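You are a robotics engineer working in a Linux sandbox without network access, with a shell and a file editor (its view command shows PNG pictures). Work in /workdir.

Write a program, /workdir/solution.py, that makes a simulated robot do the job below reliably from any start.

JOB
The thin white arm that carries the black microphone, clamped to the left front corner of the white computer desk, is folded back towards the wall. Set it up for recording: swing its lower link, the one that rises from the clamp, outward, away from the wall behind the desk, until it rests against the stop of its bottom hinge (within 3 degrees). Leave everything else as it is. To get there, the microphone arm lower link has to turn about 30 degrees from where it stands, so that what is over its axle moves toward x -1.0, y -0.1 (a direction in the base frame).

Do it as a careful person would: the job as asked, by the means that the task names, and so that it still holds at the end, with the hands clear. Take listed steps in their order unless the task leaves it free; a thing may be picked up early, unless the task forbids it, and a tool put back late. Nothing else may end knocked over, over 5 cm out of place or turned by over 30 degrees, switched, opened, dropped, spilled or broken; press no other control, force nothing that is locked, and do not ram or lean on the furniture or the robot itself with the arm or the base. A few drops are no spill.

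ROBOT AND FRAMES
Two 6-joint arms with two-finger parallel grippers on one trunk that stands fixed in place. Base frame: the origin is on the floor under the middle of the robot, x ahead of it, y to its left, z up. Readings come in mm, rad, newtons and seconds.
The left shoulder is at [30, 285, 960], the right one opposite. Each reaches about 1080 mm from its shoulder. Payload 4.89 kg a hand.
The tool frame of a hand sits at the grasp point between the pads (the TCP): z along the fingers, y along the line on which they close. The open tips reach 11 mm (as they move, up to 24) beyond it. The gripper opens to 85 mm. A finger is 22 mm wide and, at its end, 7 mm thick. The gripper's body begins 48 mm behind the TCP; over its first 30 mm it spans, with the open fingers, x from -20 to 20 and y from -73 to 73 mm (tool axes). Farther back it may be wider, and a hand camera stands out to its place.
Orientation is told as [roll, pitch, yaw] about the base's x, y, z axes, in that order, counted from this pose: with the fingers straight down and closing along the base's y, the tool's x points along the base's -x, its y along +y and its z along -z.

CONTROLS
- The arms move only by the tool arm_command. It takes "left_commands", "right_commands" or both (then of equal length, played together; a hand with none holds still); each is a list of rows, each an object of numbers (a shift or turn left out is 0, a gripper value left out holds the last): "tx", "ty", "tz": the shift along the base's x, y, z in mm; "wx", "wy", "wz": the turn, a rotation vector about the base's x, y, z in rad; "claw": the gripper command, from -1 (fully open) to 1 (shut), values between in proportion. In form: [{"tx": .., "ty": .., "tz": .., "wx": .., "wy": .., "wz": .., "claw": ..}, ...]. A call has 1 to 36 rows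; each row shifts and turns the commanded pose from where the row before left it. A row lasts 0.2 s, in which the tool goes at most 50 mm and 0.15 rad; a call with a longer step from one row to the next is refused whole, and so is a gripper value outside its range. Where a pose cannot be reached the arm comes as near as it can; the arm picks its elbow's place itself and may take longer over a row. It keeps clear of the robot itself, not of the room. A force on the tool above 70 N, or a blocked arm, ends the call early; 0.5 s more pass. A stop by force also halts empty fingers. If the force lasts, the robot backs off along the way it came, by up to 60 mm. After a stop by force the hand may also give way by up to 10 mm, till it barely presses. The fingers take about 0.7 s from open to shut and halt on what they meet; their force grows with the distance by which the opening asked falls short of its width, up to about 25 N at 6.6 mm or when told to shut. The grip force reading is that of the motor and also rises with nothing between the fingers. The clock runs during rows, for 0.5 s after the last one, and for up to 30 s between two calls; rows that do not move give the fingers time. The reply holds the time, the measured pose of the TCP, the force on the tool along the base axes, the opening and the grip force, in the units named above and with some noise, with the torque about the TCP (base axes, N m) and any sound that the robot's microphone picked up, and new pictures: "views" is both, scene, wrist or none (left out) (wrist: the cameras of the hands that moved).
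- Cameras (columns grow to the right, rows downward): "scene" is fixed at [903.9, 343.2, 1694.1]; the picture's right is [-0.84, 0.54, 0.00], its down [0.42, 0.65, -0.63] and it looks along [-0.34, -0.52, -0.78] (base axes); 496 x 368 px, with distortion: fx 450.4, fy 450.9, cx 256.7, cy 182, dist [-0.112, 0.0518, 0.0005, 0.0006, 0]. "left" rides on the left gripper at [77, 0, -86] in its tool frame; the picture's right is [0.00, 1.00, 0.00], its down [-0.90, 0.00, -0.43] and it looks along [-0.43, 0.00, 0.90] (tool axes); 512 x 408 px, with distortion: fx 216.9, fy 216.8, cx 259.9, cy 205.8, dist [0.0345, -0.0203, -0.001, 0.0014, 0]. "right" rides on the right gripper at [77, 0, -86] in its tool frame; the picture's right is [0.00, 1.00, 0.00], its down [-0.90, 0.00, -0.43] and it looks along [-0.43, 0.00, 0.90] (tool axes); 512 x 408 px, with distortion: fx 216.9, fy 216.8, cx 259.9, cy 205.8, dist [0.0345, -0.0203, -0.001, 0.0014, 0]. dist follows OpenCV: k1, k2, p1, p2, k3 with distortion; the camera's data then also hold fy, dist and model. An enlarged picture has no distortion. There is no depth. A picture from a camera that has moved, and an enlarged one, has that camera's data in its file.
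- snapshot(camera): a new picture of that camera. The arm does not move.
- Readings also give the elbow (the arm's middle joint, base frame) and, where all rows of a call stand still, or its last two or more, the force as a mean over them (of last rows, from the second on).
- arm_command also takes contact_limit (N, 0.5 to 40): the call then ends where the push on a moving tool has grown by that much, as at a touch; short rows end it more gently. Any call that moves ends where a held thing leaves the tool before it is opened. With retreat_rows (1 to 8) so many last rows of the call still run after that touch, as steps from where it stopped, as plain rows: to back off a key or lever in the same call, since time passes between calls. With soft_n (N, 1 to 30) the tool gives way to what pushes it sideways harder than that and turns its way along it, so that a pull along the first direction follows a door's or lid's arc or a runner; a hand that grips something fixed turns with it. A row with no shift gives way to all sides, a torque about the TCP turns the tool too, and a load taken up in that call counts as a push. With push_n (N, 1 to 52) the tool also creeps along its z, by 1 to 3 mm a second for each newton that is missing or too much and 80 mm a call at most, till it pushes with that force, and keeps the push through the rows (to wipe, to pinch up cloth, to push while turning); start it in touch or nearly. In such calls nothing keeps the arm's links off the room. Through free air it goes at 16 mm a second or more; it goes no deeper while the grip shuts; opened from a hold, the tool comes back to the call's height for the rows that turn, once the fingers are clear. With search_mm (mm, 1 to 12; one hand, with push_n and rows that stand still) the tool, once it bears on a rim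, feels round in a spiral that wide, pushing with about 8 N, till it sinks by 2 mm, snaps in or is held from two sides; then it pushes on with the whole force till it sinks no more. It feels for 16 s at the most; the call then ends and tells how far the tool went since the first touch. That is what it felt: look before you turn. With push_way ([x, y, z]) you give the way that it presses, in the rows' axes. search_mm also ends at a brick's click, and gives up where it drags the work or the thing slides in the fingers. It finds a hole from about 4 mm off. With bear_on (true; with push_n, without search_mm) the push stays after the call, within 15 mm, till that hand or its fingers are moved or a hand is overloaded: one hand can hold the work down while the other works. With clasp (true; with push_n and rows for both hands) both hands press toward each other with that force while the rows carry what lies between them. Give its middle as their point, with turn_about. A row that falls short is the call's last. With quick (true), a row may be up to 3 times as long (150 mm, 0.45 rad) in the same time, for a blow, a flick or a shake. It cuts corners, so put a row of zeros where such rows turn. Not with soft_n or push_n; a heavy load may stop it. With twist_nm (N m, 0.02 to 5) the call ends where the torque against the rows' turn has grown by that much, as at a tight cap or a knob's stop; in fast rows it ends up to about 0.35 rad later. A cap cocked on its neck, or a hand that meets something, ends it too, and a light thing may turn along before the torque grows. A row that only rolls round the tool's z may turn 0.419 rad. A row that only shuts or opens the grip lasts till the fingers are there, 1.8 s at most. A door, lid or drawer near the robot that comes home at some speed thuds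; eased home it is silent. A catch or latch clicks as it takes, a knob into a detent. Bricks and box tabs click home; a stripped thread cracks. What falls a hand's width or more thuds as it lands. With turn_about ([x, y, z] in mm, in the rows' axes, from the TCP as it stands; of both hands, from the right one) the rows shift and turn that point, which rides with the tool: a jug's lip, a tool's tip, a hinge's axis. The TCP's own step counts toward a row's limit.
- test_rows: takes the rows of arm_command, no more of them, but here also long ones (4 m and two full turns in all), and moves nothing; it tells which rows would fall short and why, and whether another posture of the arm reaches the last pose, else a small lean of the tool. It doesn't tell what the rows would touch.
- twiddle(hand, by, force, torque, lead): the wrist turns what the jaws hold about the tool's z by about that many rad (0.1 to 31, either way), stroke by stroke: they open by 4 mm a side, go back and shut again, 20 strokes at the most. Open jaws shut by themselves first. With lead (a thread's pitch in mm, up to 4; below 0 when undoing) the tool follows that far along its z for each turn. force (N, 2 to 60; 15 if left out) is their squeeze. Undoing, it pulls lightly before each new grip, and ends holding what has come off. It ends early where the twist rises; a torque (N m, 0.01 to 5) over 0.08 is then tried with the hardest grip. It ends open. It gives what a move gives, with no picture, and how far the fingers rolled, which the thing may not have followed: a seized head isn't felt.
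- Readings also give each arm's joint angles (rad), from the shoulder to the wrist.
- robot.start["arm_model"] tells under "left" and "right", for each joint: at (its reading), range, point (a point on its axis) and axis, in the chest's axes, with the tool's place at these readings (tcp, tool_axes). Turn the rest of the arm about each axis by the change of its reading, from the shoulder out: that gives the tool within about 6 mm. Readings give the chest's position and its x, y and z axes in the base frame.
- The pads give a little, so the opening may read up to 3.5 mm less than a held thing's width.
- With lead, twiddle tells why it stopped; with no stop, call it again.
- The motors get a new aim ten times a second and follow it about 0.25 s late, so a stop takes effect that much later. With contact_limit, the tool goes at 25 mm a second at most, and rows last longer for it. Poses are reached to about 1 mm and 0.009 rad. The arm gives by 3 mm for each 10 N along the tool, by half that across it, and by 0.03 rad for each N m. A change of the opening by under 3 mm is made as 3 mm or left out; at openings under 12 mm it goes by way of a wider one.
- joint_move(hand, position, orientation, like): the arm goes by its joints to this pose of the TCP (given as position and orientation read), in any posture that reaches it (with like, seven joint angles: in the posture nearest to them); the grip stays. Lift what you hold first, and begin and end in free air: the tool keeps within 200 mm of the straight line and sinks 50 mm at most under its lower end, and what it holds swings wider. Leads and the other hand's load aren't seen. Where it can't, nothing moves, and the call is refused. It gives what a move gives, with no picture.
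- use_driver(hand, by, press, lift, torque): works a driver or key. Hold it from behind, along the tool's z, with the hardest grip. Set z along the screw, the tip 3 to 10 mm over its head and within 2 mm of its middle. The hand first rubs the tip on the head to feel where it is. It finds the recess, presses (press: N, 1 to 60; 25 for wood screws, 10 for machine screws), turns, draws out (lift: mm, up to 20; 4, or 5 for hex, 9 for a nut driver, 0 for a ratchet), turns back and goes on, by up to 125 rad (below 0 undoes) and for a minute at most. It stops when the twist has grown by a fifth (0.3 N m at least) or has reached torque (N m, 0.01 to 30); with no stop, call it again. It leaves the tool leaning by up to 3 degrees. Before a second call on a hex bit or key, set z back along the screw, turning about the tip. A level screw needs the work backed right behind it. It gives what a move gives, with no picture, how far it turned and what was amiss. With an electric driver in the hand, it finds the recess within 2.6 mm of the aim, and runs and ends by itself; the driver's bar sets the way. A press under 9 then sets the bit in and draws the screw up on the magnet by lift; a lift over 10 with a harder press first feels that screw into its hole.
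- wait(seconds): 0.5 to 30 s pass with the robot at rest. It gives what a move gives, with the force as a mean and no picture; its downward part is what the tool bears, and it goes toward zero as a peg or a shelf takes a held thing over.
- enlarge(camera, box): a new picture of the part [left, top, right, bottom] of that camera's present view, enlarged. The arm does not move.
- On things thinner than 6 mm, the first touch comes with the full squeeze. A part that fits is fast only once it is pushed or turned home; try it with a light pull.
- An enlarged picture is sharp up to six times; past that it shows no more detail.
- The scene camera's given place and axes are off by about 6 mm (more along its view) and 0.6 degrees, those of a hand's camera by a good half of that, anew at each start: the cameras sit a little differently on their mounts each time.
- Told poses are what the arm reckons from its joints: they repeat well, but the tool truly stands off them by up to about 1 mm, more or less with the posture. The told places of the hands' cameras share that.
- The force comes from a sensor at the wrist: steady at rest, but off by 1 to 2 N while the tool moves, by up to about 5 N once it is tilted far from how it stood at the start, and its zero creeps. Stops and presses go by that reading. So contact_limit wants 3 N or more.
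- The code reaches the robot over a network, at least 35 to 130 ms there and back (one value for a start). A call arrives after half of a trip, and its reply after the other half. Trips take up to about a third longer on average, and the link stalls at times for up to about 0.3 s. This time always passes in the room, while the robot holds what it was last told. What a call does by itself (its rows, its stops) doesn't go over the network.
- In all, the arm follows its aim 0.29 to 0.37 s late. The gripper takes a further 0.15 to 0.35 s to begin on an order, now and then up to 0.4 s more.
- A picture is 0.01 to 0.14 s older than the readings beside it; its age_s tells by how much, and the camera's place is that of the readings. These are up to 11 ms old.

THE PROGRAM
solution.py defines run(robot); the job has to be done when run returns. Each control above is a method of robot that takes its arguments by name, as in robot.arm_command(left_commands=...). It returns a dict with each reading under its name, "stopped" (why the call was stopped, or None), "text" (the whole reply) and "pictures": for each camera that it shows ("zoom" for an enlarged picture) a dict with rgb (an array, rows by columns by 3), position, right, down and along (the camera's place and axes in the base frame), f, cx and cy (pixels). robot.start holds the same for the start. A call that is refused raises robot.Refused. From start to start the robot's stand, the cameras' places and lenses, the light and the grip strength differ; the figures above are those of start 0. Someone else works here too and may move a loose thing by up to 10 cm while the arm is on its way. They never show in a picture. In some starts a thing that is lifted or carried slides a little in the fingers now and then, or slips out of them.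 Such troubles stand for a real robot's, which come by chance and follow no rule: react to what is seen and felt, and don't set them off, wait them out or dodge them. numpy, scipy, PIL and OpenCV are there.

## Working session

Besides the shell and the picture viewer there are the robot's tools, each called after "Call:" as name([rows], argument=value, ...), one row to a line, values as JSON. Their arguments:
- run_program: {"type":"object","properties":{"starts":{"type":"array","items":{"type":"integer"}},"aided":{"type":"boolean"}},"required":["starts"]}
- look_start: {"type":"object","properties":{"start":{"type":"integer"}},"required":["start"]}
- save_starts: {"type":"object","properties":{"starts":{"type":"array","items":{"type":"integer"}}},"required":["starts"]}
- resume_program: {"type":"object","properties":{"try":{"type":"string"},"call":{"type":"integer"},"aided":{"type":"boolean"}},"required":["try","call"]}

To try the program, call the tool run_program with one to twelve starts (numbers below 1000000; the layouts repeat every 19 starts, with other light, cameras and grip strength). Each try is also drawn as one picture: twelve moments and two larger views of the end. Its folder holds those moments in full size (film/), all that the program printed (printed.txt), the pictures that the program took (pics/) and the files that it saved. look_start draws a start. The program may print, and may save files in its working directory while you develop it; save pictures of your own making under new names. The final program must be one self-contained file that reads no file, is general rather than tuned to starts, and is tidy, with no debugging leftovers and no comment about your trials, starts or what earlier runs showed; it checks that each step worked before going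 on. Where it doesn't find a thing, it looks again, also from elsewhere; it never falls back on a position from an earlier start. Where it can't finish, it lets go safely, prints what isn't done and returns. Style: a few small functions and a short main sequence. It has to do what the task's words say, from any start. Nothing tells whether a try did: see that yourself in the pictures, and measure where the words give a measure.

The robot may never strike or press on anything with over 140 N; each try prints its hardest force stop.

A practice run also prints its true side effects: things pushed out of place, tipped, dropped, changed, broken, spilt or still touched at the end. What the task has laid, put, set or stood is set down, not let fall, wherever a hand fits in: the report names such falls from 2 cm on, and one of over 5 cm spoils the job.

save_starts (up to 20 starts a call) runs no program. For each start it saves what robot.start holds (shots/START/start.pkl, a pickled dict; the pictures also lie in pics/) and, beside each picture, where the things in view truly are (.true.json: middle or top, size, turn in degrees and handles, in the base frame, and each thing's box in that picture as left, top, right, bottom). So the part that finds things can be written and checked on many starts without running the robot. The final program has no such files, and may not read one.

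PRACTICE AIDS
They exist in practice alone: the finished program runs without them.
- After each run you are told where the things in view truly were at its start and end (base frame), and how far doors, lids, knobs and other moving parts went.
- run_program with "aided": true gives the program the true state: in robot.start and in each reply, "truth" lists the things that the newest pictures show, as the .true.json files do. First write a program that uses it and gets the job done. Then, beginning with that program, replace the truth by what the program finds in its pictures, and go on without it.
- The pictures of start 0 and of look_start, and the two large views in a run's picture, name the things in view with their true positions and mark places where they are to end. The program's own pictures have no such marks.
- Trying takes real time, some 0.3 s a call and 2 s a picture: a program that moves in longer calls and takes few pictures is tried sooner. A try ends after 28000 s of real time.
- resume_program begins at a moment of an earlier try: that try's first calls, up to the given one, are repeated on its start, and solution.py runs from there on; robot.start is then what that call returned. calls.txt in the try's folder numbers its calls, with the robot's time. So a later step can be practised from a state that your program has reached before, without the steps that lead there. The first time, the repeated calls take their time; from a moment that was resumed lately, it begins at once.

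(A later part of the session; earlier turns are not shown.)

Call:
run_program(starts=[101,202,303,404,505,606,707,808,909,1010,1111,1212])

```text
start 101: the program ran to its end; ended at 147 s after 56 calls; force stops 0; side effects: none; picture: runs/011_start101/film.png
truly, at the start (base frame, mm): microphone arm lower link middle [891.0, -55.0, 976.0], turned to 20.0 degrees (shut -10.0, open 25.0); microphone cable middle [694.0, -105.0, 1340.0]
truly, at the end (base frame, mm): microphone arm lower link middle [786.0, -63.0, 988.0], turned to -10.0 degrees (shut -10.0, open 25.0); game controller left stick middle [731.0, 102.0, 754.0], turned to 0.0 degrees (shut 0.0, open 22.0); game controller right stick middle [771.0, 33.0, 754.0], turned to 0.0 degrees (shut 0.0, open 22.0); game controller middle [734.0, 66.0, 724.0], turned -81.0 degrees; black scent bottle middle [748.0, 175.0, 744.0], turned -90.0 degrees; microphone arm swivel middle [815.0, -59.0, 788.0], turned to -0.2 degrees (shut -50.0, open 35.0); white gaming headset middle [885.0, 51.0, 783.0], turned -90.0 degrees; microphone cable middle [433.0, -123.0, 1201.0]; microphone cable to the interface middle [922.0, -93.0, 758.0]; white power bank middle [925.0, 200.0, 707.0], turned -70.0 degrees; headset cable middle [918.0, 233.0, 705.0]; audio interface low cut key middle [955.0, -156.0, 796.0], slid to -0.0 (shut 0.0, open 2.0)
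truly, parts that move: microphone arm lower link turns from -10 (shut) to 25 (open) degrees: 20 at the start, -10 to 20.1 on the way, -10 at the end; game controller left stick turns from 0 (shut) to 22 (open) degrees: 0 at the start, 0 to 0 on the way, 0 at the end; game controller right stick turns from 0 (shut) to 22 (open) degrees: 0 at the start, 0 to 0 on the way, 0 at the end; game controller A button slides from 0 (shut) to 1 (open) mm: -0 at the start, -0 to -0 on the way, -0 at the end; game controller link button slides from 0 (shut) to 1 (open) mm: -0 at the start, -0 to -0 on the way, -0 at the end; game controller B button slides from 0 (shut) to 1 (open) mm: -0 at the start, -0 to -0 on the way, -0 at the end; game controller C button slides from 0 (shut) to 1 (open) mm: -0 at the start, -0 to -0 on the way, -0 at the end; game controller D button slides from 0 (shut) to 1 (open) mm: -0 at the start, -0 to -0 on the way, -0 at the end
Done: the lower link turned 30.2 degrees and rests on its stop.

start 202: the program ran to its end; ended at 149 s after 56 calls; force stops 0; side effects: none; picture: runs/011_start202/film.png
truly, at the start (base frame, mm): microphone arm lower link middle [891.0, -55.0, 976.0], turned to 20.0 degrees (shut -10.0, open 25.0); microphone cable middle [694.0, -105.0, 1340.0]
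truly, at the end (base frame, mm): microphone arm lower link middle [786.0, -64.0, 988.0], turned to -10.0 degrees (shut -10.0, open 25.0); game controller left stick middle [731.0, 102.0, 754.0], turned to 0.0 degrees (shut 0.0, open 22.0); game controller right stick middle [771.0, 33.0, 754.0], turned to 0.0 degrees (shut 0.0, open 22.0); game controller middle [734.0, 66.0, 724.0], turned -81.0 degrees; black scent bottle middle [748.0, 175.0, 744.0], turned -90.0 degrees; microphone arm swivel middle [815.0, -59.0, 788.0], turned to 1.2 degrees (shut -50.0, open 35.0); white gaming headset middle [885.0, 51.0, 783.0], turned -90.0 degrees; microphone cable middle [435.0, -132.0, 1201.0]; white power bank middle [925.0, 200.0, 707.0], turned -70.0 degrees; microphone cable to the interface middle [922.0, -93.0, 758.0]; headset cable middle [918.0, 233.0, 705.0]; audio interface low cut key middle [955.0, -156.0, 796.0], slid to -0.0 (shut 0.0, open 2.0)
truly, parts that move: microphone arm lower link turns from -10 (shut) to 25 (open) degrees: 20 at the start, -10 to 20.1 on the way, -10 at the end; game controller left stick turns from 0 (shut) to 22 (open) degrees: 0 at the start, 0 to 0 on the way, 0 at the end; game controller right stick turns from 0 (shut) to 22 (open) degrees: 0 at the start, 0 to 0 on the way, 0 at the end; game controller A button slides from 0 (shut) to 1 (open) mm: -0 at the start, -0 to -0 on the way, -0 at the end; game controller link button slides from 0 (shut) to 1 (open) mm: -0 at the start, -0 to -0 on the way, -0 at the end; game controller B button slides from 0 (shut) to 1 (open) mm: -0 at the start, -0 to -0 on the way, -0 at the end; game controller C button slides from 0 (shut) to 1 (open) mm: -0 at the start, -0 to -0 on the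 way, -0 at the end; game controller D button slides from 0 (shut) to 1 (open) mm: -0 at the start, -0 to -0 on the way, -0 at the end
Done: the lower link turned 29.8 degrees and rests on its stop.

start 303: the program ran to its end; ended at 152 s after 56 calls; force stops 0; side effects: none; picture: runs/011_start303/film.png
truly, at the start (base frame, mm): microphone arm lower link middle [941.0, -5.0, 976.0], turned to 20.0 degrees (shut -10.0, open 25.0); microphone cable middle [744.0, -55.0, 1340.0]
truly, at the end (base frame, mm): microphone arm lower link middle [836.0, -13.0, 988.0], turned to -10.0 degrees (shut -10.0, open 25.0); game controller left stick middle [781.0, 152.0, 754.0], turned to 0.0 degrees (shut 0.0, open 22.0); game controller link button middle [812.0, 120.0, 747.0], slid to -0.0 (shut 0.0, open 1.0); game controller right stick middle [821.0, 83.0, 754.0], turned to 0.0 degrees (shut 0.0, open 22.0); game controller middle [784.0, 116.0, 724.0], turned -81.0 degrees; black scent bottle middle [798.0, 225.0, 744.0], turned -90.0 degrees; microphone arm swivel middle [865.0, -9.0, 788.0], turned to 0.1 degrees (shut -50.0, open 35.0); white gaming headset middle [935.0, 101.0, 783.0], turned -90.0 degrees; microphone cable middle [484.0, -75.0, 1201.0]; white power bank middle [975.0, 250.0, 707.0], turned -70.0 degrees; microphone cable to the interface middle [972.0, -43.0, 758.0]; headset cable middle [968.0, 283.0, 705.0]; audio interface low cut key middle [1005.0, -106.0, 796.0], slid to -0.0 (shut 0.0, open 2.0)
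truly, parts that move: microphone arm lower link turns from -10 (shut) to 25 (open) degrees: 20 at the start, -10 to 20.1 on the way, -10 at the end; game controller left stick turns from 0 (shut) to 22 (open) degrees: 0 at the start, 0 to 0 on the way, 0 at the end; game controller link button slides from 0 (shut) to 1 (open) mm: -0 at the start, -0 to -0 on the way, -0 at the end; game controller right stick turns from 0 (shut) to 22 (open) degrees: 0 at the start, 0 to 0 on the way, 0 at the end; game controller A button slides from 0 (shut) to 1 (open) mm: -0 at the start, -0 to -0 on the way, -0 at the end; game controller B button slides from 0 (shut) to 1 (open) mm: -0 at the start, -0 to -0 on the way, -0 at the end; game controller C button slides from 0 (shut) to 1 (open) mm: -0 at the start, -0 to -0 on the way, -0 at the end; game controller D button slides from 0 (shut) to 1 (open) mm: -0 at the start, -0 to -0 on the way, -0 at the end
Done: the lower link turned 30.3 degrees and rests on its stop.

start 404: the program ran to its end; ended at 148 s after 56 calls; force stops 0; side effects: none; picture: runs/011_start404/film.png
truly, at the start (base frame, mm): microphone arm lower link middle [941.0, -5.0, 976.0], turned to 20.0 degrees (shut -10.0, open 25.0); microphone cable middle [744.0, -55.0, 1340.0]
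truly, at the end (base frame, mm): microphone arm lower link middle [836.0, -13.0, 988.0], turned to -10.0 degrees (shut -10.0, open 25.0); game controller left stick middle [781.0, 152.0, 754.0], turned to 0.0 degrees (shut 0.0, open 22.0); game controller right stick middle [821.0, 83.0, 754.0], turned to 0.0 degrees (shut 0.0, open 22.0); game controller middle [784.0, 116.0, 724.0], turned -81.0 degrees; black scent bottle middle [798.0, 225.0, 744.0], turned -90.0 degrees; microphone arm swivel middle [865.0, -9.0, 788.0], turned to -0.2 degrees (shut -50.0, open 35.0); white gaming headset middle [935.0, 101.0, 783.0], turned -90.0 degrees; microphone cable middle [483.0, -73.0, 1201.0]; microphone cable to the interface middle [972.0, -43.0, 758.0]; white power bank middle [975.0, 250.0, 707.0], turned -70.0 degrees; headset cable middle [968.0, 283.0, 705.0]; audio interface low cut key middle [1005.0, -106.0, 796.0], slid to -0.0 (shut 0.0, open 2.0)
truly, parts that move: microphone arm lower link turns from -10 (shut) to 25 (open) degrees: 20 at the start, -10 to 20.1 on the way, -10 at the end; game controller left stick turns from 0 (shut) to 22 (open) degrees: 0 at the start, 0 to 0 on the way, 0 at the end; game controller right stick turns from 0 (shut) to 22 (open) degrees: 0 at the start, 0 to 0 on the way, 0 at the end; game controller A button slides from 0 (shut) to 1 (open) mm: -0 at the start, -0 to -0 on the way, -0 at the end; game controller link button slides from 0 (shut) to 1 (open) mm: -0 at the start, -0 to -0 on the way, -0 at the end; game controller B button slides from 0 (shut) to 1 (open) mm: -0 at the start, -0 to -0 on the way, -0 at the end; game controller C button slides from 0 (shut) to 1 (open) mm: -0 at the start, -0 to -0 on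 the way, -0 at the end; game controller D button slides from 0 (shut) to 1 (open) mm: -0 at the start, -0 to -0 on the way, -0 at the end
Done: the lower link turned 29.8 degrees and rests on its stop.

start 505: the program ran to its end; ended at 150 s after 56 calls; force stops 0; side effects: none; picture: runs/011_start505/film.png
truly, at the start (base frame, mm): microphone arm lower link middle [941.0, -5.0, 976.0], turned to 20.0 degrees (shut -10.0, open 25.0); microphone cable middle [744.0, -55.0, 1340.0]
truly, at the end (base frame, mm): microphone arm lower link middle [836.0, -14.0, 988.0], turned to -10.0 degrees (shut -10.0, open 25.0); game controller left stick middle [781.0, 152.0, 754.0], turned to 0.0 degrees (shut 0.0, open 22.0); game controller right stick middle [821.0, 83.0, 754.0], turned to 0.0 degrees (shut 0.0, open 22.0); game controller middle [784.0, 116.0, 724.0], turned -81.0 degrees; black scent bottle middle [798.0, 225.0, 744.0], turned -90.0 degrees; microphone arm swivel middle [865.0, -9.0, 788.0], turned to 0.4 degrees (shut -50.0, open 35.0); white gaming headset middle [935.0, 101.0, 783.0], turned -90.0 degrees; microphone cable middle [484.0, -77.0, 1201.0]; microphone cable to the interface middle [972.0, -43.0, 758.0]; white power bank middle [975.0, 250.0, 707.0], turned -70.0 degrees; headset cable middle [968.0, 283.0, 705.0]; audio interface low cut key middle [1005.0, -106.0, 796.0], slid to -0.0 (shut 0.0, open 2.0)
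truly, parts that move: microphone arm lower link turns from -10 (shut) to 25 (open) degrees: 20 at the start, -10 to 20.1 on the way, -10 at the end; game controller left stick turns from 0 (shut) to 22 (open) degrees: 0 at the start, 0 to 0 on the way, 0 at the end; game controller right stick turns from 0 (shut) to 22 (open) degrees: 0 at the start, 0 to 0 on the way, 0 at the end; game controller A button slides from 0 (shut) to 1 (open) mm: -0 at the start, -0 to -0 on the way, -0 at the end; game controller link button slides from 0 (shut) to 1 (open) mm: -0 at the start, -0 to -0 on the way, -0 at the end; game controller B button slides from 0 (shut) to 1 (open) mm: -0 at the start, -0 to -0 on the way, -0 at the end; game controller C button slides from 0 (shut) to 1 (open) mm: -0 at the start, -0 to -0 on the way, -0 at the end; game controller D button slides from 0 (shut) to 1 (open) mm: -0 at the start, -0 to -0 on the way, -0 at the end
Done: the lower link turned 30.0 degrees and rests on its stop.

start 606: the program ran to its end; ended at 153 s after 56 calls; force stops 0; side effects: none; picture: runs/011_start606/film.png
truly, at the start (base frame, mm): microphone arm lower link middle [941.0, -5.0, 976.0], turned to 20.0 degrees (shut -10.0, open 25.0); microphone cable middle [744.0, -55.0, 1340.0]
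truly, at the end (base frame, mm): microphone arm lower link middle [836.0, -12.0, 988.0], turned to -10.0 degrees (shut -10.0, open 25.0); game controller left stick middle [781.0, 152.0, 754.0], turned to 0.0 degrees (shut 0.0, open 22.0); game controller link button middle [812.0, 120.0, 747.0], slid to -0.0 (shut 0.0, open 1.0); game controller right stick middle [821.0, 83.0, 754.0], turned to 0.0 degrees (shut 0.0, open 22.0); game controller middle [784.0, 116.0, 724.0], turned -81.0 degrees; black scent bottle middle [798.0, 225.0, 744.0], turned -90.0 degrees; microphone arm swivel middle [865.0, -9.0, 788.0], turned to -1.3 degrees (shut -50.0, open 35.0); white gaming headset middle [935.0, 102.0, 783.0], turned -90.0 degrees; microphone cable middle [482.0, -66.0, 1201.0]; microphone cable to the interface middle [972.0, -43.0, 758.0]; white power bank middle [975.0, 250.0, 707.0], turned -70.0 degrees; headset cable middle [968.0, 284.0, 705.0]; audio interface dim key middle [972.0, -107.0, 788.0], slid to -0.0 (shut 0.0, open 2.0); audio interface low cut key middle [1005.0, -105.0, 796.0], slid to -0.0 (shut 0.0, open 2.0)
truly, parts that move: microphone arm lower link turns from -10 (shut) to 25 (open) degrees: 20 at the start, -10 to 20.1 on the way, -10 at the end; game controller left stick turns from 0 (shut) to 22 (open) degrees: 0 at the start, 0 to 0 on the way, 0 at the end; game controller link button slides from 0 (shut) to 1 (open) mm: -0 at the start, -0 to -0 on the way, -0 at the end; game controller right stick turns from 0 (shut) to 22 (open) degrees: 0 at the start, 0 to 0 on the way, 0 at the end; game controller A button slides from 0 (shut) to 1 (open) mm: -0 at the start, -0 to -0 on the way, -0 at the end; game controller B button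 slides from 0 (shut) to 1 (open) mm: -0 at the start, -0 to -0 on the way, -0 at the end; game controller C button slides from 0 (shut) to 1 (open) mm: -0 at the start, -0 to -0 on the way, -0 at the end; game controller D button slides from 0 (shut) to 1 (open) mm: -0 at the start, -0 to -0 on the way, -0 at the end
Done: the lower link turned 30.4 degrees and rests on its stop.

start 707: the program ran to its end; ended at 142 s after 53 calls; force stops 0; side effects: none; picture: runs/011_start707/film.png
truly, at the start (base frame, mm): microphone arm lower link middle [891.0, -5.0, 976.0], turned to 20.0 degrees (shut -10.0, open 25.0); microphone cable middle [694.0, -55.0, 1340.0]
truly, at the end (base frame, mm): microphone arm lower link middle [786.0, -14.0, 988.0], turned to -10.0 degrees (shut -10.0, open 25.0); game controller left stick middle [731.0, 152.0, 754.0], turned to 0.0 degrees (shut 0.0, open 22.0); game controller right stick middle [771.0, 83.0, 754.0], turned to 0.0 degrees (shut 0.0, open 22.0); game controller middle [734.0, 116.0, 724.0], turned -81.0 degrees; black scent bottle middle [748.0, 225.0, 744.0], turned -90.0 degrees; microphone arm swivel middle [815.0, -9.0, 788.0], turned to 1.5 degrees (shut -50.0, open 35.0); white gaming headset middle [885.0, 102.0, 783.0], turned -90.0 degrees; microphone cable middle [436.0, -84.0, 1202.0]; microphone cable to the interface middle [922.0, -43.0, 758.0]; white power bank middle [925.0, 250.0, 707.0], turned -70.0 degrees; headset cable middle [918.0, 284.0, 705.0]; audio interface low cut key middle [955.0, -105.0, 796.0], slid to -0.0 (shut 0.0, open 2.0)
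truly, parts that move: microphone arm lower link turns from -10 (shut) to 25 (open) degrees: 20 at the start, -10 to 20.1 on the way, -10 at the end; game controller left stick turns from 0 (shut) to 22 (open) degrees: 0 at the start, 0 to 0 on the way, 0 at the end; game controller right stick turns from 0 (shut) to 22 (open) degrees: 0 at the start, 0 to 0 on the way, 0 at the end; game controller A button slides from 0 (shut) to 1 (open) mm: -0 at the start, -0 to -0 on the way, -0 at the end; game controller link button slides from 0 (shut) to 1 (open) mm: -0 at the start, -0 to -0 on the way, -0 at the end; game controller B button slides from 0 (shut) to 1 (open) mm: -0 at the start, -0 to -0 on the way, -0 at the end; game controller C button slides from 0 (shut) to 1 (open) mm: -0 at the start, -0 to -0 on the way, -0 at the end; game controller D button slides from 0 (shut) to 1 (open) mm: -0 at the start, -0 to -0 on the way, -0 at the end
Done: the lower link turned 29.8 degrees and rests on its stop.

start 808: the program ran to its end; ended at 146 s after 56 calls; force stops 0; side effects: none; picture: runs/011_start808/film.png
truly, at the start (base frame, mm): microphone arm lower link middle [891.0, -5.0, 976.0], turned to 20.0 degrees (shut -10.0, open 25.0); microphone cable middle [694.0, -55.0, 1340.0]
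truly, at the end (base frame, mm): microphone arm lower link middle [786.0, -14.0, 988.0], turned to -10.0 degrees (shut -10.0, open 25.0); game controller left stick middle [731.0, 152.0, 754.0], turned to 0.0 degrees (shut 0.0, open 22.0); game controller right stick middle [771.0, 83.0, 754.0], turned to 0.0 degrees (shut 0.0, open 22.0); game controller middle [734.0, 116.0, 724.0], turned -81.0 degrees; black scent bottle middle [748.0, 225.0, 744.0], turned -90.0 degrees; microphone arm swivel middle [815.0, -9.0, 788.0], turned to 0.8 degrees (shut -50.0, open 35.0); white gaming headset middle [885.0, 101.0, 783.0], turned -90.0 degrees; microphone cable middle [435.0, -79.0, 1201.0]; microphone cable to the interface middle [922.0, -43.0, 758.0]; white power bank middle [925.0, 250.0, 707.0], turned -70.0 degrees; headset cable middle [918.0, 283.0, 705.0]; audio interface low cut key middle [955.0, -106.0, 796.0], slid to -0.0 (shut 0.0, open 2.0)
truly, parts that move: microphone arm lower link turns from -10 (shut) to 25 (open) degrees: 20 at the start, -10 to 20 on the way, -10 at the end; game controller left stick turns from 0 (shut) to 22 (open) degrees: 0 at the start, 0 to 0 on the way, 0 at the end; game controller right stick turns from 0 (shut) to 22 (open) degrees: 0 at the start, 0 to 0 on the way, 0 at the end; game controller A button slides from 0 (shut) to 1 (open) mm: -0 at the start, -0 to -0 on the way, -0 at the end; game controller link button slides from 0 (shut) to 1 (open) mm: -0 at the start, -0 to -0 on the way, -0 at the end; game controller B button slides from 0 (shut) to 1 (open) mm: -0 at the start, -0 to -0 on the way, -0 at the end; game controller C button slides from 0 (shut) to 1 (open) mm: -0 at the start, -0 to -0 on the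 way, -0 at the end; game controller D button slides from 0 (shut) to 1 (open) mm: -0 at the start, -0 to -0 on the way, -0 at the end
Done: the lower link turned 30.2 degrees and rests on its stop.

start 909: the program ran to its end; ended at 146 s after 56 calls; force stops 0; side effects: none; picture: runs/011_start909/film.png
truly, at the start (base frame, mm): microphone arm lower link middle [891.0, -5.0, 976.0], turned to 20.0 degrees (shut -10.0, open 25.0)
truly, at the end (base frame, mm): microphone arm lower link middle [786.0, -14.0, 988.0], turned to -10.0 degrees (shut -10.0, open 25.0); game controller left stick middle [731.0, 152.0, 754.0], turned to 0.0 degrees (shut 0.0, open 22.0); game controller right stick middle [771.0, 83.0, 754.0], turned to 0.0 degrees (shut 0.0, open 22.0); game controller middle [734.0, 116.0, 724.0], turned -81.0 degrees; black scent bottle middle [748.0, 225.0, 744.0], turned -90.0 degrees; microphone arm swivel middle [815.0, -9.0, 788.0], turned to 1.4 degrees (shut -50.0, open 35.0); white gaming headset middle [885.0, 102.0, 783.0], turned -90.0 degrees; microphone cable middle [435.0, -84.0, 1201.0]; white power bank middle [925.0, 250.0, 707.0], turned -70.0 degrees; microphone cable to the interface middle [922.0, -43.0, 758.0]; headset cable middle [918.0, 284.0, 705.0]; audio interface low cut key middle [955.0, -105.0, 796.0], slid to -0.0 (shut 0.0, open 2.0)
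truly, parts that move: microphone arm lower link turns from -10 (shut) to 25 (open) degrees: 20 at the start, -10 to 20.1 on the way, -10 at the end; game controller left stick turns from 0 (shut) to 22 (open) degrees: 0 at the start, 0 to 0 on the way, 0 at the end; game controller right stick turns from 0 (shut) to 22 (open) degrees: 0 at the start, 0 to 0 on the way, 0 at the end; game controller A button slides from 0 (shut) to 1 (open) mm: -0 at the start, -0 to -0 on the way, -0 at the end; game controller link button slides from 0 (shut) to 1 (open) mm: -0 at the start, -0 to -0 on the way, -0 at the end; game controller B button slides from 0 (shut) to 1 (open) mm: -0 at the start, -0 to -0 on the way, -0 at the end; game controller C button slides from 0 (shut) to 1 (open) mm: -0 at the start, -0 to -0 on the way, -0 at the end; game controller D button slides from 0 (shut) to 1 (open) mm: -0 at the start, -0 to -0 on the way, -0 at the end
Done: the lower link turned 30.0 degrees and rests on its stop.

start 1010: the program ran to its end; ended at 149 s after 56 calls; force stops 0; side effects: none; picture: runs/011_start1010/film.png
truly, at the start (base frame, mm): microphone arm lower link middle [891.0, -55.0, 976.0], turned to 20.0 degrees (shut -10.0, open 25.0); microphone cable middle [694.0, -105.0, 1340.0]; game controller left stick middle [731.0, 102.0, 754.0], turned to 0.0 degrees (shut 0.0, open 22.0)
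truly, at the end (base frame, mm): microphone arm lower link middle [786.0, -64.0, 988.0], turned to -10.0 degrees (shut -10.0, open 25.0); game controller left stick middle [731.0, 102.0, 754.0], turned to 0.0 degrees (shut 0.0, open 22.0); game controller right stick middle [771.0, 33.0, 754.0], turned to 0.0 degrees (shut 0.0, open 22.0); game controller middle [734.0, 66.0, 724.0], turned -81.0 degrees; black scent bottle middle [748.0, 175.0, 744.0], turned -90.0 degrees; microphone arm swivel middle [815.0, -59.0, 788.0], turned to 1.5 degrees (shut -50.0, open 35.0); white gaming headset middle [885.0, 52.0, 783.0], turned -90.0 degrees; microphone cable middle [435.0, -134.0, 1201.0]; microphone cable to the interface middle [922.0, -93.0, 758.0]; white power bank middle [925.0, 200.0, 707.0], turned -70.0 degrees; headset cable middle [918.0, 234.0, 705.0]; audio interface low cut key middle [955.0, -155.0, 796.0], slid to -0.0 (shut 0.0, open 2.0)
truly, parts that move: microphone arm lower link turns from -10 (shut) to 25 (open) degrees: 20 at the start, -10 to 20.1 on the way, -10 at the end; game controller left stick turns from 0 (shut) to 22 (open) degrees: 0 at the start, 0 to 0 on the way, 0 at the end; game controller right stick turns from 0 (shut) to 22 (open) degrees: 0 at the start, 0 to 0 on the way, 0 at the end; game controller A button slides from 0 (shut) to 1 (open) mm: -0 at the start, -0 to -0 on the way, -0 at the end; game controller link button slides from 0 (shut) to 1 (open) mm: -0 at the start, -0 to -0 on the way, -0 at the end; game controller B button slides from 0 (shut) to 1 (open) mm: -0 at the start, -0 to -0 on the way, -0 at the end; game controller C button slides from 0 (shut) to 1 (open) mm: -0 at the start, -0 to -0 on the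 way, -0 at the end; game controller D button slides from 0 (shut) to 1 (open) mm: -0 at the start, -0 to -0 on the way, -0 at the end
Done: the lower link turned 30.5 degrees and rests on its stop.

start 1111: the program ran to its end; ended at 142 s after 53 calls; force stops 0; side effects: none; picture: runs/011_start1111/film.png
truly, at the start (base frame, mm): microphone arm lower link middle [891.0, -55.0, 976.0], turned to 20.0 degrees (shut -10.0, open 25.0); microphone cable middle [694.0, -105.0, 1340.0]; game controller left stick middle [731.0, 102.0, 754.0], turned to 0.0 degrees (shut 0.0, open 22.0); black scent bottle middle [748.0, 175.0, 744.0], turned -90.0 degrees
truly, at the end (base frame, mm): microphone arm lower link middle [786.0, -65.0, 988.0], turned to -10.0 degrees (shut -10.0, open 25.0); game controller left stick middle [731.0, 102.0, 754.0], turned to 0.0 degrees (shut 0.0, open 22.0); game controller link button middle [762.0, 70.0, 747.0], slid to -0.0 (shut 0.0, open 1.0); game controller right stick middle [771.0, 33.0, 754.0], turned to 0.0 degrees (shut 0.0, open 22.0); game controller middle [734.0, 66.0, 724.0], turned -81.0 degrees; black scent bottle middle [748.0, 175.0, 744.0], turned -90.0 degrees; microphone arm swivel middle [815.0, -59.0, 788.0], turned to 2.5 degrees (shut -50.0, open 35.0); white gaming headset middle [885.0, 51.0, 783.0], turned -90.0 degrees; microphone cable middle [437.0, -141.0, 1202.0]; white power bank middle [925.0, 200.0, 707.0], turned -70.0 degrees; microphone cable to the interface middle [922.0, -93.0, 758.0]; headset cable middle [918.0, 233.0, 705.0]; audio interface low cut key middle [955.0, -156.0, 796.0], slid to -0.0 (shut 0.0, open 2.0)
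truly, parts that move: microphone arm lower link turns from -10 (shut) to 25 (open) degrees: 20 at the start, -10 to 20.1 on the way, -10 at the end; game controller left stick turns from 0 (shut) to 22 (open) degrees: 0 at the start, 0 to 0 on the way, 0 at the end; game controller link button slides from 0 (shut) to 1 (open) mm: -0 at the start, -0 to -0 on the way, -0 at the end; game controller right stick turns from 0 (shut) to 22 (open) degrees: 0 at the start, 0 to 0 on the way, 0 at the end; game controller A button slides from 0 (shut) to 1 (open) mm: -0 at the start, -0 to -0 on the way, -0 at the end; game controller B button slides from 0 (shut) to 1 (open) mm: -0 at the start, -0 to -0 on the way, -0 at the end; game controller C button slides from 0 (shut) to 1 (open) mm: -0 at the start, -0 to -0 on the way, -0 at the end; game controller D button slides from 0 (shut) to 1 (open) mm: -0 at the start, -0 to -0 on the way, -0 at the end
Done: the lower link turned 30.2 degrees and rests on its stop.

start 1212: the program ran to its end; ended at 154 s after 56 calls; force stops 0; side effects: none; picture: runs/011_start1212/film.png
truly, at the start (base frame, mm): microphone arm lower link middle [891.0, -55.0, 976.0], turned to 20.0 degrees (shut -10.0, open 25.0); microphone cable middle [694.0, -105.0, 1340.0]
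truly, at the end (base frame, mm): microphone arm lower link middle [786.0, -64.0, 988.0], turned to -10.0 degrees (shut -10.0, open 25.0); game controller left stick middle [731.0, 102.0, 754.0], turned to 0.0 degrees (shut 0.0, open 22.0); game controller right stick middle [771.0, 33.0, 754.0], turned to 0.0 degrees (shut 0.0, open 22.0); black scent bottle middle [748.0, 175.0, 744.0], turned -90.0 degrees; game controller middle [734.0, 66.0, 724.0], turned -81.0 degrees; microphone arm swivel middle [815.0, -59.0, 788.0], turned to 0.5 degrees (shut -50.0, open 35.0); white gaming headset middle [885.0, 51.0, 783.0], turned -90.0 degrees; microphone cable middle [434.0, -128.0, 1201.0]; white power bank middle [925.0, 200.0, 707.0], turned -70.0 degrees; microphone cable to the interface middle [922.0, -93.0, 758.0]; headset cable middle [918.0, 233.0, 705.0]; audio interface low cut key middle [955.0, -156.0, 796.0], slid to -0.0 (shut 0.0, open 2.0)
truly, parts that move: microphone arm lower link turns from -10 (shut) to 25 (open) degrees: 20 at the start, -10 to 20.1 on the way, -10 at the end; game controller left stick turns from 0 (shut) to 22 (open) degrees: 0 at the start, 0 to 0 on the way, 0 at the end; game controller right stick turns from 0 (shut) to 22 (open) degrees: 0 at the start, 0 to 0 on the way, 0 at the end; game controller A button slides from 0 (shut) to 1 (open) mm: -0 at the start, -0 to -0 on the way, -0 at the end; game controller link button slides from 0 (shut) to 1 (open) mm: -0 at the start, -0 to -0 on the way, -0 at the end; game controller B button slides from 0 (shut) to 1 (open) mm: -0 at the start, -0 to -0 on the way, -0 at the end; game controller C button slides from 0 (shut) to 1 (open) mm: -0 at the start, -0 to -0 on the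 way, -0 at the end; game controller D button slides from 0 (shut) to 1 (open) mm: -0 at the start, -0 to -0 on the way, -0 at the end
Done: the lower link turned 30.9 degrees and rests on its stop.
```

View /workdir/runs/011_start1111/film.png

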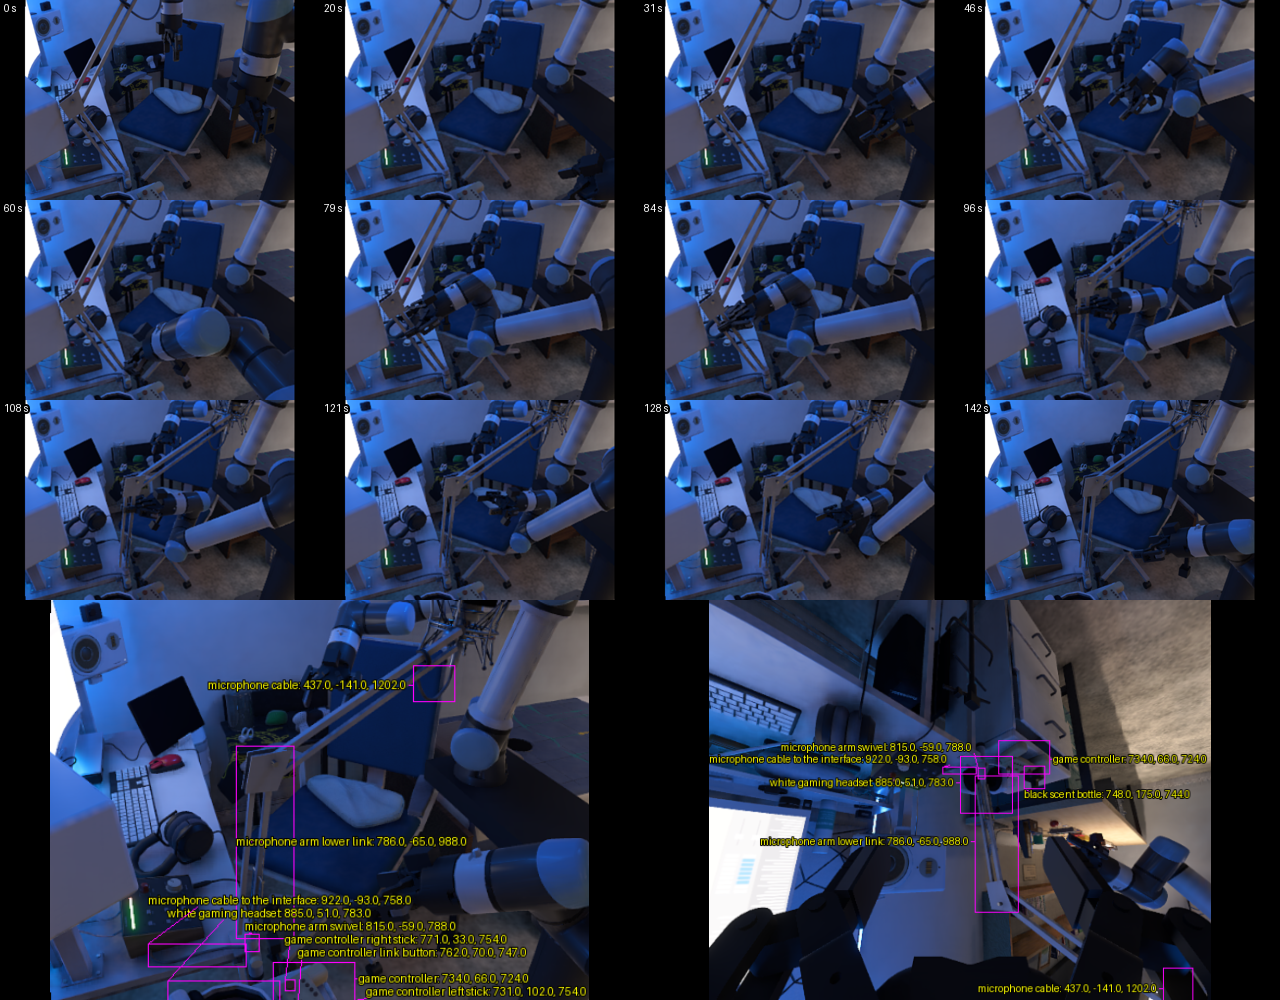

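```bash
cd /workdir && cmp solution.py runs/011_start1212/solution.py && echo same && sed -n '195,306p' solution.py; cat runs/011_*/printed.txt | sort | uniq -c
```

```text
same

def check_hold(reading):
    if not BAR_WIDTHS[0] < reading["left_width"] < BAR_WIDTHS[1]:
        raise Trouble("the bars are not between the fingers")


# ---- The steps ----

def search(robot):
    """Find the link anywhere at desk height in front of the robot."""
    guesses = grid(np.arange(650, 1001, 8), np.arange(-260, 201, 8), [780],
                   [WALL_HEADING], np.arange(-15, 36, 2))
    for places in LOOKOUTS:
        try:
            views = [look(robot, hand, np.array(position), aimed(heading, pitch))
                     for hand, position, heading, pitch in places]
            return inspect(robot, fit(guesses, views, FAR_CLARITY))
        except Trouble as trouble:
            print(f"Not found from there: {trouble}.")
    raise Trouble("the link was not found")


def inspect(robot, link):
    """Measure the link's pose from close by, ending with the hand clear at its side."""
    views = []
    for heading, pitch in CLOSE_VIEWS:
        axes = link_axes(link) @ aimed(heading, pitch)
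        camera = link[:3] + link_axes(link) @ MIDDLE - CLOSE_RANGE * axes @ CAMERA_AXIS
        views.append(look(robot, "left", camera - axes @ CAMERA_PLACE, axes))
    near = np.arange(-20, 21, 5)
    guesses = link + grid(near, near, [0], [0], np.arange(-12, 12.1, 1.5))
    return fit(guesses, views, CLOSE_CLARITY)


def grasp(robot, link):
    """Pinch the bars from the front, giving way so that the arm is not pushed aside."""
    axes = link_axes(link) @ aimed(0, 0)
    point = link[:3] + link_axes(link) @ GRIP
    move(robot, "left", point - STANDOFF * axes[:, 2], axes)
    move(robot, "left", point, axes, limit=7)
    robot.arm_command(left_commands=[{"claw": 0.4}])
    check_hold(robot.arm_command(left_commands=[{"claw": 1}] + [{}] * 6, soft_n=3))


def pull(robot, link, degrees, per_row, limit):
    """Draw the held link round its hinge; True if a change of force ended the pull."""
    heading = np.radians(link[3])
    turn = np.radians(degrees) * np.array([np.sin(heading), -np.cos(heading), 0])
    rows = even_rows(np.zeros(3), turn, min(36, int(np.ceil(degrees / per_row))))
    reading = robot.arm_command(left_commands=rows, soft_n=4, contact_limit=limit,
                                turn_about=(link[:3] - tool_pose(robot)[0]).tolist())
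    check_hold(reading)
    return bool(reading["stopped"])


def swing(robot, link, goal):
    """Pull most of the way, then creep on until the link twice refuses to follow."""
    most = link[4] - goal - 2 * TOLERANCE
    slack = most < 1 or pull(robot, link, most, 0.75, 35)
    tilt, refusals = hand_tilt(robot, link), 0
    for _ in range(12):
        # From slack, the force has to outgrow the hinge's friction as well.
        slack = pull(robot, link, 3, 0.25, 14 if slack else 8)
        before, tilt = tilt, hand_tilt(robot, link)
        refusals = refusals + 1 if slack and before - tilt < 0.5 else 0
        if refusals == 2:
            return
        if tilt < goal - 3 * TOLERANCE:
            break
    raise Trouble("no stop was felt")


def let_go(robot):
    """Open the left hand and draw it straight back."""
    if robot.arm_command(left_commands=[{"claw": -1}])["left_width"] < OPEN_WIDTH:
        if robot.wait(seconds=2)["left_width"] < OPEN_WIDTH:
            raise Trouble("the fingers did not open")
    position, axes = tool_pose(robot)
    move(robot, "left", position - STANDOFF * axes[:, 2], axes)


def attempt(robot, link, goal):
    """Grasp, swing, let go and look: whether the stop was felt, and the link's new pose."""
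    held = felt_stop = False
    try:
        grasp(robot, link)
        held = True
        swing(robot, link, goal)
        felt_stop = True
    except (Trouble, robot.Refused) as trouble:
        print(f"Letting go: {trouble}.")
    expected = np.r_[link[:4], hand_tilt(robot, link)] if held else link
    let_go(robot)
    try:
        return felt_stop, inspect(robot, expected)
    except Trouble:
        return felt_stop, search(robot)


def run(robot):
    try:
        link = search(robot)
        first_tilt = link[4]
        for _ in range(ATTEMPTS):
            felt_stop, link = attempt(robot, link, first_tilt - SWING)
            turned = first_tilt - link[4]
            if felt_stop and turned > SWING - TOLERANCE:
                print(f"Done: the lower link turned {turned:.1f} degrees and rests on its stop.")
                return
        raise Trouble(f"it has turned {turned:.1f} degrees")
    except (Trouble, robot.Refused) as trouble:
        print(f"Not done: the lower link is not known to rest on its stop ({trouble}).")
      3 Done: the lower link turned 29.8 degrees and rests on its stop.
      2 Done: the lower link turned 30.0 degrees and rests on its stop.
      3 Done: the lower link turned 30.2 degrees and rests on its stop.
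      1 Done: the lower link turned 30.3 degrees and rests on its stop.
      1 Done: the lower link turned 30.4 degrees and rests on its stop.
      1 Done: the lower link turned 30.5 degrees and rests on its stop.
      1 Done: the lower link turned 30.9 degrees and rests on its stop.
```

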